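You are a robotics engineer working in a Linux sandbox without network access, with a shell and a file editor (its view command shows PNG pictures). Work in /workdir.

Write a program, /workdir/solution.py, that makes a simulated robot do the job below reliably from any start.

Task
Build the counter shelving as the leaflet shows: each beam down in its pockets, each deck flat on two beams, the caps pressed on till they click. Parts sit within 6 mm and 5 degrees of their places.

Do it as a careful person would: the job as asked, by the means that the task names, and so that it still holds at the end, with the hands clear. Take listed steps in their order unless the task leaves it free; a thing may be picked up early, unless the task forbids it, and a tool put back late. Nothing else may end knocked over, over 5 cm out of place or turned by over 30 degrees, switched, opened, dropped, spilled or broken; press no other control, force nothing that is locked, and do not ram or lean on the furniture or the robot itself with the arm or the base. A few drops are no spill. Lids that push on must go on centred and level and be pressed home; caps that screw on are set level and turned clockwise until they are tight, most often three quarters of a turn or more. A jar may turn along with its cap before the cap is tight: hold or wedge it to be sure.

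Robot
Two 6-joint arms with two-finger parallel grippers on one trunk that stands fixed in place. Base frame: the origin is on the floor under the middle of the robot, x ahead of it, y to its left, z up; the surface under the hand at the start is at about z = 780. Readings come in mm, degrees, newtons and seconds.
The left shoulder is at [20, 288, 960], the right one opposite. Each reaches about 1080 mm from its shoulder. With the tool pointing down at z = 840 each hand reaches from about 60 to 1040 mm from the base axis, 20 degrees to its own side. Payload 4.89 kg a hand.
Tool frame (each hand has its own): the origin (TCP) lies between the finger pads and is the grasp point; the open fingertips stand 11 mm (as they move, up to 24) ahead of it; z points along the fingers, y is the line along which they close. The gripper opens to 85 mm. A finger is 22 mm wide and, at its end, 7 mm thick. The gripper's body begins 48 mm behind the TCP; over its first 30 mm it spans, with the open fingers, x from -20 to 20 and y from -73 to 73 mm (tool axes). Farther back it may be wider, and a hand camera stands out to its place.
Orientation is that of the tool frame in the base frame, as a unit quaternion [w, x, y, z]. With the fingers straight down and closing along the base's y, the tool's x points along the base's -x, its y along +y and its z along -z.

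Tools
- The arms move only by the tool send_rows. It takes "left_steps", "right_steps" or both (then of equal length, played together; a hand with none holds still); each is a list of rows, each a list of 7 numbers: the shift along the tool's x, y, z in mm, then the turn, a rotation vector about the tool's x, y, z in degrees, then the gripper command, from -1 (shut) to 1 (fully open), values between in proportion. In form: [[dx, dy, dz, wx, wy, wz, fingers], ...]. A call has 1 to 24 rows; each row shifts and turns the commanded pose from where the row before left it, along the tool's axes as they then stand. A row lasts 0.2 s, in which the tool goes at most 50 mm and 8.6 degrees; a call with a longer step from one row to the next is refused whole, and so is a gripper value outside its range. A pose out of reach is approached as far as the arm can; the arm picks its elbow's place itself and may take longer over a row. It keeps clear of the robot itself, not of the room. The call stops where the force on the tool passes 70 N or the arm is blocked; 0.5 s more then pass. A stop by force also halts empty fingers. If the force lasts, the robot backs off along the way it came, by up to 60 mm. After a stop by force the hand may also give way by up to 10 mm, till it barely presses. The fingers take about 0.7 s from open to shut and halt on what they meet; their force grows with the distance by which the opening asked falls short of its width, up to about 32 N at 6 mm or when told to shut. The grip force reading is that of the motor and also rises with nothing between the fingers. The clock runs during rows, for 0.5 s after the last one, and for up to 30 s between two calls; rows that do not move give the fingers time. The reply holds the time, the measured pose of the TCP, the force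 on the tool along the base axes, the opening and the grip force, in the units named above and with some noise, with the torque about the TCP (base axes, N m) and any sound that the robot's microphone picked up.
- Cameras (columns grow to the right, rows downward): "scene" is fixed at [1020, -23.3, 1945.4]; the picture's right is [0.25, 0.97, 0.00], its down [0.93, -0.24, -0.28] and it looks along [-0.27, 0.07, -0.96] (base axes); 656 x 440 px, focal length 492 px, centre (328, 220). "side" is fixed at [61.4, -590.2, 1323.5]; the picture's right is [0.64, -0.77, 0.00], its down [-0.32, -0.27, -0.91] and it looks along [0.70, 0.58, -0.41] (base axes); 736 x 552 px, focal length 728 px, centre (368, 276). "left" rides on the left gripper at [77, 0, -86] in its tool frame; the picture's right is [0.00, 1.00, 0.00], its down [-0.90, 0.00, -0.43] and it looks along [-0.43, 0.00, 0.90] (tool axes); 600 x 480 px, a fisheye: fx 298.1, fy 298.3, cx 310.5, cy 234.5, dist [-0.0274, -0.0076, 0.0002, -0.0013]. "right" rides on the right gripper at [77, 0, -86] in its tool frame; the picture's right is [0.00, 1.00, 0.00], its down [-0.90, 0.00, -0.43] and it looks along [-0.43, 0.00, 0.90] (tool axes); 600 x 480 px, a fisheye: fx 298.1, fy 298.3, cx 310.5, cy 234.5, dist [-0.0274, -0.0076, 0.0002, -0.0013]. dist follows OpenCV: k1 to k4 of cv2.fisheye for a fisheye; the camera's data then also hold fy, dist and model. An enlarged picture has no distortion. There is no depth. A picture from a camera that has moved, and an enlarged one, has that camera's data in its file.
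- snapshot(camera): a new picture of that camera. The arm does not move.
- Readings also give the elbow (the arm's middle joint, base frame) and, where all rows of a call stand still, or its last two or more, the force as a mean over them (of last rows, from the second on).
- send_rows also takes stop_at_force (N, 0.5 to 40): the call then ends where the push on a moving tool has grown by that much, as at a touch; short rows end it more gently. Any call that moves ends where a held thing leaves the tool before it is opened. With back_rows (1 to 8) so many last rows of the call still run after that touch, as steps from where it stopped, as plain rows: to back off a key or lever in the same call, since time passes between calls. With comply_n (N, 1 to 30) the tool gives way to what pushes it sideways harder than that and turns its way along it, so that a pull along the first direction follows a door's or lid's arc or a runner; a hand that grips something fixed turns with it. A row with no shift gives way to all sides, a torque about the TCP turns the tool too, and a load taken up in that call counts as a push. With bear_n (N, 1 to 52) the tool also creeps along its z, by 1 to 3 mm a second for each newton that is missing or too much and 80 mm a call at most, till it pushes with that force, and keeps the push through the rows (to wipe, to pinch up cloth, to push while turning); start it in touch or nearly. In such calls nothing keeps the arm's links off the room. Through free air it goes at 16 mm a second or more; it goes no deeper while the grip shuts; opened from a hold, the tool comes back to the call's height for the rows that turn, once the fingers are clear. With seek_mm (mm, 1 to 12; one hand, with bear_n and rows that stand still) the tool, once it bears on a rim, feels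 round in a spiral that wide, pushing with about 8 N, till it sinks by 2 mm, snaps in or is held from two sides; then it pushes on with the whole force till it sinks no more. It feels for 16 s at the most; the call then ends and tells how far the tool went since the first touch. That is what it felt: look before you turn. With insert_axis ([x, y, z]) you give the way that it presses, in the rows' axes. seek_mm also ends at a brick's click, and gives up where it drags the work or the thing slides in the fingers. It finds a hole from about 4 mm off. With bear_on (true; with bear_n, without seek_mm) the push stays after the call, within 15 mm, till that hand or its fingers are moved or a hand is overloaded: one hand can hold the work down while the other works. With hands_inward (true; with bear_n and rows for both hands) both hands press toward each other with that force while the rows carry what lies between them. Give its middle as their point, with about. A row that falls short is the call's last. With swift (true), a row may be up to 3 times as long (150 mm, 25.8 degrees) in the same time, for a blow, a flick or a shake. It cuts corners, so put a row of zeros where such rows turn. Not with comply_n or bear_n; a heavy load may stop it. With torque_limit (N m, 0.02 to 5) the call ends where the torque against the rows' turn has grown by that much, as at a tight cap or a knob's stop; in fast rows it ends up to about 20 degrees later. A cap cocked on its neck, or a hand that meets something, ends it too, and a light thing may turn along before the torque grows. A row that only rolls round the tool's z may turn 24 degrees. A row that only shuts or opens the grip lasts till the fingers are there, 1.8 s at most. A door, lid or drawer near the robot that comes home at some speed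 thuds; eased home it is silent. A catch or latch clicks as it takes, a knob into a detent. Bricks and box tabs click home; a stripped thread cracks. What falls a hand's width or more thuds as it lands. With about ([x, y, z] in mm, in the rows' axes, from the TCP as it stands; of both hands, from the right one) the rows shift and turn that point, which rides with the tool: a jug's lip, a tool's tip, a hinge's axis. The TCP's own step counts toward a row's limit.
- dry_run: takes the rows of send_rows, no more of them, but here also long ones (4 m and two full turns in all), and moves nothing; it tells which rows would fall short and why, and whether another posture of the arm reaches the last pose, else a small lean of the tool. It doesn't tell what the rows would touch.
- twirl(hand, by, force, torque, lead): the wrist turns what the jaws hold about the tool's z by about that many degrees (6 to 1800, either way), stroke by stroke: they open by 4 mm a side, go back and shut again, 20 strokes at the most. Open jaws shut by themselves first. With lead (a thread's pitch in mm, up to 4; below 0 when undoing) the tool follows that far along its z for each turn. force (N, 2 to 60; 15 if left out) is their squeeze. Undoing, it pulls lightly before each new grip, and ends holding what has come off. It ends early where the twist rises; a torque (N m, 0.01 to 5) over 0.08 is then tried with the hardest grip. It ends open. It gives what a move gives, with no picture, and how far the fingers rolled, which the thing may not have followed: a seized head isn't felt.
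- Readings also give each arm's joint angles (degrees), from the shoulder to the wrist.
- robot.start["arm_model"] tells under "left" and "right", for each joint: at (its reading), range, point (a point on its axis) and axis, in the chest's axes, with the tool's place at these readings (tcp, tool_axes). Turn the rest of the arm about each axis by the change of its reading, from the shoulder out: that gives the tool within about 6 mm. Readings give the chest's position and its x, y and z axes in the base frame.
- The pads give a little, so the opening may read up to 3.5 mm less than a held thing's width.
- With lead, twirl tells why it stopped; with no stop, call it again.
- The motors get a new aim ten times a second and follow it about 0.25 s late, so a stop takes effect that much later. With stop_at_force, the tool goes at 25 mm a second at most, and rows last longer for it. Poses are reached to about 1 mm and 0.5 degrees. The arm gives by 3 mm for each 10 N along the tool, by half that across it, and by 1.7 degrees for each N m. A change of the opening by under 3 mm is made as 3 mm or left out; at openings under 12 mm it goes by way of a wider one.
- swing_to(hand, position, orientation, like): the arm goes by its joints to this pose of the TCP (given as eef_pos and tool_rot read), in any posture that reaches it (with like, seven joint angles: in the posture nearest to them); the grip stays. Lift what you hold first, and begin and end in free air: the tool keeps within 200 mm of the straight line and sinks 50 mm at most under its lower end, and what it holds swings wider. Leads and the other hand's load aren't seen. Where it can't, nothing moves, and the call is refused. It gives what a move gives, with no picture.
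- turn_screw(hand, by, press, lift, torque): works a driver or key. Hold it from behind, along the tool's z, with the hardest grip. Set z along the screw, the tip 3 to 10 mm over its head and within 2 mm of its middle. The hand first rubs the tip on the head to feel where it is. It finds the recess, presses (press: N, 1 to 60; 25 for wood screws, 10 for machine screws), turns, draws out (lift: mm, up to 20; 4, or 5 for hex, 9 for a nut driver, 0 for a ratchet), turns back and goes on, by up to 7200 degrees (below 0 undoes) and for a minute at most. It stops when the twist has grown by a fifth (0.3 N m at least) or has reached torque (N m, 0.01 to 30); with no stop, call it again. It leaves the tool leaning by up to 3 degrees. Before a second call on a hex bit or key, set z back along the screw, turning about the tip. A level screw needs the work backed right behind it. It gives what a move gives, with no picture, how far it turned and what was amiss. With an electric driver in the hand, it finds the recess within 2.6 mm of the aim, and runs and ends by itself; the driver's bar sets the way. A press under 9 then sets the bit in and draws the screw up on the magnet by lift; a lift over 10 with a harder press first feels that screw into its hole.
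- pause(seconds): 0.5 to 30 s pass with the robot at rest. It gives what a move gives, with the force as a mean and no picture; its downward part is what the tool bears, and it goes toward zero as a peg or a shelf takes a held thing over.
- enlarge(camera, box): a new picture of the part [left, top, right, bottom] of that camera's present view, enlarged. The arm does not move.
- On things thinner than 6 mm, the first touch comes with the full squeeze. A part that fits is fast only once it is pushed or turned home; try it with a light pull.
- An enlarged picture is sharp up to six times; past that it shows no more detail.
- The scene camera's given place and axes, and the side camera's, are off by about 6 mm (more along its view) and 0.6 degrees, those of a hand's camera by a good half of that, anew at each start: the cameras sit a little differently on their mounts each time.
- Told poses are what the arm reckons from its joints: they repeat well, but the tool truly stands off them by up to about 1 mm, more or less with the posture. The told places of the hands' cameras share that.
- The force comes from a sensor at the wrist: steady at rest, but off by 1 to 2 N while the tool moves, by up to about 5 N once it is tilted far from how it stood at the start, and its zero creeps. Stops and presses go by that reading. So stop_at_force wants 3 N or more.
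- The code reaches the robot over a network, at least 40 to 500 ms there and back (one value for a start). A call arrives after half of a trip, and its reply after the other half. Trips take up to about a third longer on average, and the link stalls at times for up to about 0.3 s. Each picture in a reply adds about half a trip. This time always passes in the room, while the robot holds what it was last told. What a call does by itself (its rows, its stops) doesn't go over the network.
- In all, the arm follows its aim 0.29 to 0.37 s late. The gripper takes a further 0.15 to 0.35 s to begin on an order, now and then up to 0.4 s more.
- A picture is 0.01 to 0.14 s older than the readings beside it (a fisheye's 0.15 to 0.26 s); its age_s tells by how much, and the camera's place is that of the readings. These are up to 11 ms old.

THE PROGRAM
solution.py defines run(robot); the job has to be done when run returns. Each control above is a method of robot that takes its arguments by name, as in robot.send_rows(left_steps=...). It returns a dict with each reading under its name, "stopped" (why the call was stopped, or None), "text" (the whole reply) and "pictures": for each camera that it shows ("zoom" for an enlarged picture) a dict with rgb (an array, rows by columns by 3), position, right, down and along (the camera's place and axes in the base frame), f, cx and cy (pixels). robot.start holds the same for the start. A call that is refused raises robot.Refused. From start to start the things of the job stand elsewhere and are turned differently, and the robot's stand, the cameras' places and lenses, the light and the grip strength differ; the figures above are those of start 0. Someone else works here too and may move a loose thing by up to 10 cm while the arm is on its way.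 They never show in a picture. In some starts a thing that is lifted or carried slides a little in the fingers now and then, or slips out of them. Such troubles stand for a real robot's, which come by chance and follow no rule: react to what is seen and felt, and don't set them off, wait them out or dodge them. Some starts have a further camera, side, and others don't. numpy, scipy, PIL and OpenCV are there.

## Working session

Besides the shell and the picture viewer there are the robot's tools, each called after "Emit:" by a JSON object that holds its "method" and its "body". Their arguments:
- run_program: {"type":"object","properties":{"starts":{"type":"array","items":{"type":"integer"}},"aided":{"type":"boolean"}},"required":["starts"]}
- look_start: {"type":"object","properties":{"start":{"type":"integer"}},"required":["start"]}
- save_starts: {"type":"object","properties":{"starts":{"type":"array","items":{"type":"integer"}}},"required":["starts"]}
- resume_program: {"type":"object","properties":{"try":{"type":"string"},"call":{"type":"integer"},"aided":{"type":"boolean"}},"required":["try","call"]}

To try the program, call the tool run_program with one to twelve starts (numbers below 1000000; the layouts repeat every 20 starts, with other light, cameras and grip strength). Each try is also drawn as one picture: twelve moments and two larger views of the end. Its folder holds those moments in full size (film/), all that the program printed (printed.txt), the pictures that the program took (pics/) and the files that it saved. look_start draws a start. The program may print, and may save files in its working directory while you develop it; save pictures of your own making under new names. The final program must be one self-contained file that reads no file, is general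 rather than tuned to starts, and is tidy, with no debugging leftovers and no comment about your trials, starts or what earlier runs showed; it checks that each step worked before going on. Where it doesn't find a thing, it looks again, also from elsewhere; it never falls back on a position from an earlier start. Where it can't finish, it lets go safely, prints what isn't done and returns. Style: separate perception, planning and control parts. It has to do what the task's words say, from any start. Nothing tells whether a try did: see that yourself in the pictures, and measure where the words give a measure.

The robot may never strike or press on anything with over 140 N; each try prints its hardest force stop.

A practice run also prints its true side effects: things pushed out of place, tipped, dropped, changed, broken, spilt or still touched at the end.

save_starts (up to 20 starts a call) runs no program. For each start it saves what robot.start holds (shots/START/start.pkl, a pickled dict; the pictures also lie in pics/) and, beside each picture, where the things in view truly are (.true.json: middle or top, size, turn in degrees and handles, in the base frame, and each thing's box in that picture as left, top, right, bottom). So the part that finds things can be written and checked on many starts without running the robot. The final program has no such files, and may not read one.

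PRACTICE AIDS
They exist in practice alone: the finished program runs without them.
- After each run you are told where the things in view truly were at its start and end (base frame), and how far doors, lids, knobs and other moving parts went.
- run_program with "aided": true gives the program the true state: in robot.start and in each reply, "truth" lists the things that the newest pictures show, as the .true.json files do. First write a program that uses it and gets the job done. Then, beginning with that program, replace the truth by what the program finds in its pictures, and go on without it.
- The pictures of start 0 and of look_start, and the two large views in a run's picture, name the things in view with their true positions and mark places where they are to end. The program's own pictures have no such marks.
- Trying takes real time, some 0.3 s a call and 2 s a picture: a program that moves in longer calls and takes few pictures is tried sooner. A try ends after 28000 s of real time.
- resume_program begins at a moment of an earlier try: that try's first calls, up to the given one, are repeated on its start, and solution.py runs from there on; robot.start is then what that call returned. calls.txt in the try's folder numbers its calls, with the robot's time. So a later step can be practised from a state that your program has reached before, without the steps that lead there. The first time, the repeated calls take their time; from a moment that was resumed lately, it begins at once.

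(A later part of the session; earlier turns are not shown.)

```bash
cd /workdir; wc -l src/*.py; ls tmp | head -200; cat tmp/build.sh
```

```text
    73 src/a_geometry.py
    66 src/b_kinematics.py
   358 src/c_shapes.py
   114 src/d_camera.py
   186 src/e_fit.py
   411 src/f_find.py
   155 src/g_paths.py
   458 src/h_plans.py
   341 src/h_shifts.py
    77 src/i_views.py
   215 src/k_arm.py
   314 src/m_watch.py
   321 src/n_handle.py
   196 src/p_job.py
  3285 total
ba0.py
ba1.py
build.sh
c1.py
c2.pkl
c2.py
c3.py
c4.py
c4.sh
cal
cap_new.txt
cap_old.txt
chk.py
data.py
dev.py
e.py
e1.py
e2.py
e3.py
e4.py
e40.py
e41.py
e42.py
e43.py
e44.py
e45.py
e46.py
e47.py
e48.py
e49.py
e5.py
e6.py
e7.py
e8.py
ed.py
ed15.py
edit1.py
edit2.py
edit3.py
epi.pkl
exp_base.py
final.py
final_out.py
header.txt
kin0.py
lib.py
lib.sh
m.png
m1.png
m2.png
m3.png
m_007_start0.png
m_007_start19.png
mem.txt
mont.py
o.png
o0.txt
o1.png
o1.txt
o7.txt
plan0.py
plan1.py
plan1_13.txt
plan1_all.txt
plan2.py
plan2.txt
pp.py
replay.py
s1.py
s2.py
s2a.txt
s3.py
show.sh
src_026
src_028
src_029
src_030
src_030pre
src_041
src_042
src_044
src_046
src_051
src_056
sum.sh
t1.py
t10.py
t11.py
t12.py
t13.py
t14.py
t15.py
t16.py
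t17.py
t18.py
t19.py
t2.py
t20.py
t21.py
t22.py
t23.py
t24.py
t3.py
t4.py
t5.py
t6.py
t7.py
t8.py
t9.py
top.py
u1.py
u10.py
u11.py
u12.py
u13.py
u14.py
u2.py
u3.py
u4.py
u5.py
u6.py
u7.py
u8.py
u9.py
v1.py
v2.py
v3.py
v4.py
w1.py
w10.py
w11.py
w12.py
w13.py
w14.py
w15.py
w16.py
w17.py
w18.py
w19.py
w2.py
w3.py
w4.py
w5.py
w6.py
w7.py
w8.py
w9.py
x.sh
#!/bin/bash
# usage: build.sh extra.py ...   (concatenates src + extras into solution.py)
cd /workdir; cat src/*.py "$@" > solution.py; python3 -m py_compile solution.py
```

```bash
cd /workdir/tmp; export OMP_NUM_THREADS=1; (timeout 560 python3 plan1.py > plan1_all.txt 2>&1 &) ; timeout 500 python3 plan2.py > plan2.txt 2>&1; tail -30 plan2.txt | cut -c1-220; sleep 60; cat plan1_all.txt | cut -c1-220 | tail -60
```

```text
== 0 beams [] caps []
 br5 br12 dl5 br10 br12 dl5 br13 bl18 dl5 cr3 cr3 cl24 cl3  228s
== 1 beams [] caps []
 br15 br16 dl5 br13 br14 dl5 br15 br18 dr14 cl2 cr3 cr5 cr13  281s
== 2 beams [np.float64(0.9)] caps [np.float64(0.9)]
 br13 br16 dl5 br16 br20 dl5 br33 br21 dl5 cr3 cr10 cl12 cr13  173s
== 0 post: direct r c8 4s; direct r c78 8s; direct r c77 3s; PRESS r n7 az36 p38 24s; PUSH r n3 az15 p38 10s; PRESS r n6 az53 p38 8s; PRESS r n7 az-3 p38 5s; STAGE post c54 4s; direct r c8 1s;
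== 1 post: direct r c10 5s; STAGE post c73 20s; direct r c12 2s; PRESS r n14 az29 p52 25s; STAGE post c82 8s; direct l c14 3s; PUSH r n7 az-24 p38 11s; direct r c8 1s;
== 2 post: direct r c4 6s; direct r c13 5s; direct r c6 1s; PRESS r n14 az29 p52 13s; PUSH r n5 az-43 p38 9s; direct r c8 0s;
== 3 post: direct r c4 2s; direct r c12 1s; PRESS r n14 az-51 p52 40s; direct r c81 3s; PRESS r n12 az-19 p52 17s; direct r c79 2s;
== 4 post: direct r c8 3s; direct l c10 2s; direct r c83 3s; PRESS r n5 az50 p38 26s; PRESS r n13 az15 p38 8s; direct r c77 2s;
== 5 post: direct r c7 4s; direct r c25 1s; direct r c71 2s; direct r c80 2s;
== 6 post: direct r c3 7s; direct r c13 4s; direct r c10 1s; direct r c93 2s;
== 7 post: direct r c11 3s; STAGE post c54 8s; direct r c12 3s; PRESS r n10 az-10 p52 24s; STAGE post c53 5s; direct r c20 1s; STUCK ['[1010   46  787] az-117 el0 roll0'] 11s
== 8 post: direct r c31 26s; direct r c74 38s; direct r c79 5s; PRESS r n3 az70 p52 18s; PRESS r n8 az18 p38 5s; PRESS r n2 az84 p38 7s; PUSH r n3 az-1 p52 9s; STAGE post c84 4s; direct r c8 0s;
== 9 post: direct r c10 5s; direct l c13 3s; direct r c6 2s; PRESS r n14 az33 p38 22s; direct r c79 2s;
== 10 post: direct r c6 4s; direct r c8 1s; PRESS r n14 az6 p52 54s; direct r c8 1s; PRESS r n10 az45 p38 31s; STAGE post c73 10s; direct r c3 2s;
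== 11 post: direct r c7 5s; direct r c16 3s; direct l c52 8s; PRESS r n13 az-3 p38 27s; STAGE post c77 4s; direct r c8 1s;
== 12 post: direct r c15 27s; direct r c46 23s; direct r c51 36s; STAGE post c82 6s; direct r c4 1s;
== 13 post: direct r c14 3s; direct l c16 2s; direct r c53 3s; PRESS r n13 az13 p38 18s; PUSH r n5 az30 p38 8s; PUSH r n6 az4 p38 6s; direct r c14 0s;
== 15 post: direct r c3 5s; direct r c10 3s; direct r c13 1s; PRESS r n13 az22 p52 13s; direct r c79 2s;
== 16 post: direct r c3 4s; direct l c27 3s; STAGE post c53 10s; direct r c20 1s; PRESS r n14 az14 p38 18s; direct r c12 0s;
== 17 post: direct r c46 3s; STAGE post c78 8s; direct r c8 1s; PRESS r n10 az87 p38 45s; STAGE post c53 4s; direct r c8 1s; PRESS r n7 az57 p38 21s; PRESS r n13 az18 p38 3s; PUSH r n5 az50 p52 6s; PUSH r n5 az-37 p38 3s
== 18 post: direct r c14 33s; direct r c14 22s; direct r c40 8s; STAGE post c74 10s; direct r c7 0s;
== 19 post: direct r c4 4s; direct r c8 2s; direct r c18 1s; STUCK ['[976  20 787] az-84 el0 roll0'] 7s
```

```bash
cd /workdir; cat src/p_job.py
```

```text
# ---------------------------------------------------------------- the job

MOST_MOVES, MOST_SEARCHES, MOST_DRAGS, MOST_HOOKINGS = 40, 3, 7, 4


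class Job:
    """Works through the leaflet. Each move is chosen from the scene as it then is, so that a failed one is made good."""

    def __init__(self, rig):
        self.rig, self.arms = rig, list(rig.arms.values())
        self.lookout = Lookout(rig)
        self.handler = Handler(rig, self.lookout)
        self.inspected, self.far_part = [], None
        self.insertions = self.searches = self.drags = 0

    @property
    def scene(self):
        return self.lookout.scene

    def build(self):
        """Makes moves till the shelving is done, or till they no longer lead anywhere."""
        moves, built = 0, 0
        while moves < MOST_MOVES and self.searches <= MOST_SEARCHES and self.undone():
            try:
                self.move()
            except Trouble as trouble:
                log("TROUBLE", trouble)
                self.inspected = []
            moves += 1
            if self.scene and len(self.scene.built) > built:
                built = len(self.scene.built)
                moves = self.searches = self.drags = 0
            checkpoint(self)

    def undone(self):
        slots = [slot for step in leaflet() for slot in step]
        return [slot for slot in slots if not self.scene or slot not in self.scene.built or slot in self.scene.unclicked]

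    def move(self):
        if not self.scene:
            self.searches += 1
            return self.lookout.survey()
        if self.rig.shaken:
            self.searches += 1
            return self.lookout.look_over()
        if not self.scene.open_slots():
            return self.finish_cap(self.scene.unclicked[0])
        arm = next((arm for arm in self.arms if arm.load), None)
        try:
            if not arm:
                return self.fetch(self.scene.open_slots()[0].shape)
            return self.hook(arm) if self.far_part else self.deliver(arm)
        except Lost as lost:
            log("LOST", lost.place)
            self.lookout.search_near(lost.place)
            raise

    def fetch(self, shape):
        """Takes a part of this shape, or does what brings one nearer to being taken."""
        self.far_part = None
        self.lookout.catch_up(shape)
        self.inspected += self.scene.spare_front_beam()
        parts = [part for part in self.scene.loose if part.shape is shape]
        move = next_move(self.scene, self.arms, parts) or next_move(self.scene, self.arms, in_the_way(self.scene, parts))
        if move and move.part not in self.inspected:
            if not self.lookout.inspect(move.part, move.arm):
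                return
            self.inspected.append(move.part)
            again = next_move(self.scene, self.arms, [move.part])
            if type(again) is not type(move) or again.cost > move.cost + 15:
                return
            move = again
        if isinstance(move, Drag) and shape is not POST and self.inspect_one(in_the_way(self.scene, [move.part])):
            return
        if not move:
            self.try_harder(shape, parts)
        elif isinstance(move, Pick) or self.drags < MOST_DRAGS or not self.take_hook(move.part):
            self.carry_out(move)

    def inspect_one(self, parts):
        """Looks closely at one of these parts that hasn't been looked at since the last move. Tells whether there was one."""
        part = next((part for part in parts if part not in self.inspected), None)
        if part:
            self.inspected.append(part)
            self.lookout.inspect(part, min(self.arms, key=lambda arm: np.linalg.norm(arm.shoulder - part.at)))
        return bool(part)

    def try_harder(self, shape, parts):
        """Where no plain move is in sight: looks closely at the known parts, stretches for them, then looks for others."""
        if self.inspect_one(parts):
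            return
        for planner in (DragPlanner(self.scene, part, self.arms) for part in parts):
            plan = self.drags < MOST_DRAGS and (planner.drag(True) or planner.sidestep())
            if plan:
                self.drags += 1
                return self.carry_out(plan[1])
        if not self.put_stand_back() and not any(map(self.take_hook, parts)):
            self.searches += 1
            self.scene.failures.clear()
            self.lookout.search(shape)

    def carry_out(self, move):
        part, before = move.part, move.part.T
        self.inspected, self.insertions = [], 0
        log("MOVE", type(move).__name__, part.shape.kind, before, move.arm.side, move.cost, *([move.grasp.T] if isinstance(move, Pick) else [move.end, move.pressed, move.tools[0][:3, 3]]))
        passed = [Thing(part.shape, blend(before, move.end, t)) for t in np.linspace(0, 1, 8) if isinstance(move, Drag)]
        self.rig.stirred += [other.at for other in in_the_way(self.scene, [part, *passed]) if other.shape is POST]
        try:
            if isinstance(move, Pick):
                return self.handler.take(move)
            self.drags += 1
            part.T = self.handler.drag(move)
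        except Trouble:
            self.rig.stirred.append(before[:3, 3])
            raise
        if self.scene.stand and min(Solids([self.scene.stand]).clearance(thing.spheres()) for thing in passed) < 8:
            self.lookout.follow_stand(move.arm, (part.T - before)[:3, 3] * (1, 1, 0))
        if self.lookout.inspect(part, move.arm, before):
            self.inspected.append(part)
            if math.dist(part.at, before[:3, 3]) < 4:
                self.scene.unmoved.append(part)

    def take_hook(self, part):
        """Sets about taking a beam with which to draw a part nearer. Tells whether there is a way."""
        self.drags, pick = 0, hook_pick(self.scene, self.arms, part)
        log("HOOK PICK", pick and pick.grasp.held)
        if pick and self.lookout.inspect(pick.part, pick.arm):
            planner = Planner(self.scene, pick.part, [pick.arm])
            for again in filter(planner.complete, planner.picks([pick.grasp])):
                self.far_part = part
                self.carry_out(again)
        return bool(pick)

    def hook(self, arm):
        """Draws the far part nearer with the held beam, till it can be lifted or the beam helps no more."""
        planner = DragPlanner(self.scene, self.far_part, self.arms)
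        wanted = self.far_part in self.scene.loose and self.drags < MOST_HOOKINGS and not planner.removal(grasps_of(planner.part.shape))
        if self.drags:
            self.lookout.find_load(arm)
        plan = wanted and planner.drag(True, HookPlanner(self.scene, self.far_part, arm, arm.load.T))
        if plan:
            return self.carry_out(plan[1])
        self.far_part, self.drags = None, 0

    def deliver(self, arm):
        """Builds the held part in if that is due and the grasp allows it, and else lays it down."""
        planner, grasp = Planner(self.scene, arm.held(), self.arms), held_grasp(arm)
        due = self.scene.open_slots()[0].shape is arm.load.shape and self.insertions < 2
        placing = due and planner.insertion(arm, grasp)
        if placing:
            self.insertions += 1
            log("INSERT", placing.slot, placing.cost)
            return self.handler.insert(arm, placing)
        placing = planner.staging(arm, grasp)
        if not placing:
            raise Trouble(f"there is no place to lay a {arm.load.shape.kind} down")
        log("STAGE", placing.poses[-1])
        return self.handler.put_down(arm, placing)

    def put_stand_back(self):
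        """Pushes the stand toward its place if it has been carried off. Tells whether it did."""
        push = self.scene and not self.scene.possible_stands and stand_push(self.scene, self.lookout.free_arms)
        if push:
            self.inspected = []
            self.handler.push_stand(push)
        return bool(push)

    def finish_cap(self, slot):
        self.searches += 1
        if self.handler.press_home(slot):
            self.scene.unclicked.remove(slot)
            self.searches = 0

    def wind_up(self):
        """Lays down what is still held, puts the stand back if it has been carried off, and takes both hands clear."""
        self.insertions = math.inf
        for arm in self.arms:
            with contextlib.suppress(Trouble):
                if arm.load:
                    self.deliver(arm)
        for _ in range(MOST_DRAGS):
            with contextlib.suppress(Trouble):
                self.put_stand_back()
        for arm in self.arms:
            with contextlib.suppress(Trouble):
                arm.park(self.lookout.solids())


def run(robot):
    job = Job(Rig(robot))
    job.build()
    job.wind_up()
    undone = job.undone()
    print("Not done: " + ", ".join(map(str, undone)) if undone else "The shelving is built.")
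```

```bash
cd /workdir/tmp; grep "^== 17" plan1_all.txt; cat plan2.py; cat plan1.py; cat e49.py; cat dev.py
```

```text
== 17 post: direct r c46 3s; STAGE post c78 8s; direct r c8 1s; PRESS r n10 az87 p38 45s; STAGE post c53 4s; direct r c8 1s; PRESS r n7 az57 p38 21s; PRESS r n13 az18 p38 3s; PUSH r n5 az50 p52 6s; PUSH r n5 az-37 p38 3s; STAGE post c53 2s; direct r c9 0s;
from top import *
def job(k):
    sc=scene_of(k); msg=f'== {k}'
    sc.loose=[t for t in sc.loose if t.shape is not POST]
    for s in leaflet()[0]: sc.built[s]=Thing(POST,sc.seat(s))
    msg+=f' beams {[round(t.T[2,2],1) for t in sc.loose if t.shape is BEAM and t.T[2,2]<.95]} caps {[round(t.T[2,2],1) for t in sc.loose if t.shape is CAP and t.T[2,2]<.95]}\n'; t00=time.time()
    for it in range(22):
        if not sc.open_slots(): break
        sh=sc.open_slots()[0].shape; parts=[t for t in sc.loose if t.shape is sh]; t0=time.time()
        m=next_move(sc,ARMS,parts)
        if not m: msg+=f' STUCK {sh.kind} {[say(p) for p in parts]}'; break
        if isinstance(m,Drag): msg+=f' DRAG {sh.kind}'; m.part.T=m.end; continue
        pl=Planner(sc,m.part,ARMS); pc=pl.insertion(m.arm,m.grasp)
        if pc: 
            msg+=f' {sh.kind[0]}{m.arm.side[0]}{m.cost:.0f}'+('F' if sh is BEAM and m.part.T[2,2]<.7 else ''); sc.loose.remove(m.part); sc.built[pc.slot]=Thing(sh,pc.poses[-1])
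        else:
            pc=pl.staging(m.arm,m.grasp); msg+=f' STAGE {sh.kind} {m.cost:.0f} up {m.part.T[2,2]:.1f}>{pc.poses[-1][2,2]:.1f}'; m.part.T=pc.poses[-1]
    return msg+f'  {time.time()-t00:.0f}s'
if __name__=='__main__':
    from multiprocessing import Pool
    cv2.setNumThreads(1)
    for m in Pool(2).imap(job,[int(a) for a in sys.argv[1:]] or [k for k in KS if k!=14]): print(m,flush=True)
from top import *
def simulate(sc,shape,k,count,moves=14):
    msg=f'== {k} {shape.kind}:'; ims=[]
    for it in range(moves):
        if not count: break
        t0=time.time(); parts=[t for t in sc.loose if t.shape is shape]
        mv=next_move(sc,ARMS,parts) or next_move(sc,ARMS,in_the_way(sc,parts))
        if not mv: msg+=f' STUCK {[say(p) for p in parts]} {time.time()-t0:.0f}s'; ims.append(top(sc,title=f'{k} stuck',S=.3)[0]); break
        if isinstance(mv,Pick):
            pl=Planner(sc,mv.part,ARMS); g=mv.grasp; pc=mv.part.shape is shape and pl.insertion(mv.arm,g)
            if pc:
                msg+=f' direct {mv.arm.side[0]} c{mv.cost:.0f} {time.time()-t0:.0f}s;'
                sc.loose.remove(mv.part); sc.built[pc.slot]=Thing(shape,pc.poses[-1]); count-=1; continue
            pc=pl.staging(mv.arm,g)
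            msg+=f' STAGE {mv.part.shape.kind} c{mv.cost:.0f} {time.time()-t0:.0f}s;'
            mv.part.T=pc.poses[-1]; continue
        dr=mv; z=dr.tools[0][:3,2]
        msg+=f' {"PRESS" if dr.pressed else "PUSH"} {dr.arm.side[0]} n{len(dr.tools)-1} az{math.degrees(math.atan2(z[1],z[0])):.0f} p{math.degrees(math.asin(-z[2])):.0f} {time.time()-t0:.0f}s;'
        im,px=top(sc,[Thing(dr.part.shape,dr.end)],title=f'{k} {"press" if dr.pressed else "push"}',S=.3); a,b,c=px([apply(dr.tools[0],22*Z),apply(dr.tools[-1],22*Z),apply(dr.tools[0],-120*Z)])
        cv2.line(im,tuple(a),tuple(b),(0,0,255),2,cv2.LINE_AA,4); cv2.line(im,tuple(a),tuple(c),(0,200,255),2,cv2.LINE_AA,4); ims.append(im)
        dr.part.T=dr.end; sc.drag_goals[dr.part]=dr.goals
    return msg,ims
def job(k): return simulate(scene_of(k),POST,k,4)
if __name__=='__main__':
    from multiprocessing import Pool
    cv2.setNumThreads(1); ims=[]
    for m,i in Pool(2).imap(job,[int(a) for a in sys.argv[1:]] or [k for k in KS if k!=14]): print(m,flush=True); ims+=i
    cv2.imwrite('m1.png',grid(ims,4))
def run(robot):
    job = resume_job(robot, '056_start236', 873)
    job.build()
    job.wind_up()
    print(job.undone())


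import pickle, os, time
LOG = []
def _fmt(v):
    if isinstance(v, np.ndarray) and v.ndim == 0: v = float(v)
    if isinstance(v, np.ndarray) and v.shape == (4, 4): return _fmt(np.r_[v[:3, 3], turn_of(v[:3, :3])])
    if isinstance(v, (np.ndarray, list, tuple)): return '[' + ' '.join(_fmt(x) for x in v) + ']'
    if isinstance(v, (float, np.floating)): return f'{v:.2f}' if abs(v) < 10 else f'{v:.1f}'
    return str(v)
RIG = []
def log(*a):
    with open('log.txt', 'a') as f:
        f.write((f'c{RIG[0].ncall} p{RIG[0].npic} t{RIG[0].reply["time_s"]:.0f} ' if RIG else '') + ' '.join(_fmt(x) for x in a) + '\n')
_init, _call, _pic = Rig.__init__, Rig.call, Rig.picture
def _i(s, robot):
    s.ncall = s.npic = 0
    _init(s, robot); RIG[:] = [s]
def _c(s, control, **k):
    s.ncall += 1; r = _call(s, control, **k)
    extra = [l[:130] for l in r['text'].split('\n') if not l.startswith(('time_s', 'left', 'right', 'chest')) and 'as much as was asked' not in l]
    if extra: log('   reply', extra, [k for k in r if not k.startswith(('time_s', 'left', 'right', 'chest', 'stopped', 'text', 'pictures'))])
    return r
def _p(s, name, crop):
    s.ncall += 1; s.npic += 1; v = _pic(s, name, crop)
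    pickle.dump((name, v.opening, [b.T for b in v.blockers], [a.width for a in s.arms.values()], JOB and JOB[0].scene and brief(JOB[0])), open(f'v{s.npic:03d}.pkl', 'wb'))
    return v
JOB = []
def brief(job):
    sc = job.scene
    return {'things': [t and (t.shape.kind, t.T) for t in [sc.tray, sc.stand, sc.base] + sc.loose], 'built': [((s.shape.kind, s.i, s.j, s.level), t.T) for s, t in sc.built.items()],
            'held': [(a.load.shape.kind, a.held().T) for a in job.arms if a.load]}
_jinit = Job.__init__
def _j(s, rig): _jinit(s, rig); JOB[:] = [s]
Job.__init__ = _j
Rig.__init__, Rig.call, Rig.picture = _i, _c, _p
SHAPES = {s.kind: s for s in (POST, BEAM, DECK, CAP, BASE, TRAY, STAND)}
def dump(rig, scene, name='state.pkl', clutter=False):
    pickle.dump({'cams': {n: (c.correction, c.table_tone) for n, c in rig.cameras.items()},
                 'things': [t and (t.shape.kind, t.T) for t in [scene.tray, scene.stand, scene.base] + scene.loose],
                 'built': [((s.shape.kind, s.i, s.j, s.level), t.T) for s, t in scene.built.items()],
                 'clutter': scene.clutter.distance.astype(np.float16) if clutter else None}, open(name, 'wb'))
def restore(rig, name, first=None):
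    d = pickle.load(open(name, 'rb'))
    for n, (c, t) in d['cams'].items():
        if rig and n in rig.cameras: rig.cameras[n].correction, rig.cameras[n].table_tone = c, t
    th = [t and Thing(SHAPES[t[0]], t[1]) for t in d['things']]
    sc = Scene(*th[:3]); sc.loose = th[3:]
    for t in sc.loose:
        if t.shape is BEAM and t.T[2, 2] < -0.7: pass
    sc.clutter = Clutter.__new__(Clutter)
    sc.clutter.distance = (pickle.load(open(first, 'rb')) if first else d)['clutter'].astype(np.float32); sc.clutter.taken = sc.clutter.distance < 0; sc.clutter.leave_out(sc.things())
    sc.built = {Slot(SHAPES[k], i, j, l): Thing(SHAPES[k], T) for (k, i, j, l), T in d['built']}
    for t in sc.things(): t.T = pose(t.at, Rotation.from_matrix(t.T[:3, :3]).as_matrix())
    return sc
def resumed(robot, name):
    import json
    first = pickle.load(open('/workdir/shots/0/start.pkl', 'rb')); d = '/workdir/shots/' + name.split('start')[1] + '/pics/000_'
    st = dict(robot.pause(seconds=0.5)); st['arm_model'] = robot.start.get('arm_model', first['arm_model'])
    st['pictures'] = {n: dict(json.load(open(d + n + '.json')), rgb=cv2.imread(d + n + '.png')) for n in ('left', 'right', 'scene')}
    robot.start = st
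    return Rig(robot)
def checkpoint(job):
    if not job.scene or any(a.load for a in job.arms): return
    n = len(job.scene.built); dump(job.rig, job.scene, f'state_c{job.rig.ncall}.pkl', True); log('CHECKPOINT built', n, 'real', round(time.time() - T0), 'cpu', round(time.process_time()), 'MB', __import__('resource').getrusage(0).ru_maxrss // 1024)
T0 = time.time()
def resume_job(robot, name, call):
    job = Job(resumed(robot, name)); job.lookout.scene = restore(job.rig, f'/workdir/runs/{name}/state_c{call}.pkl'); job.rig.ncall = call + 1; return job
```

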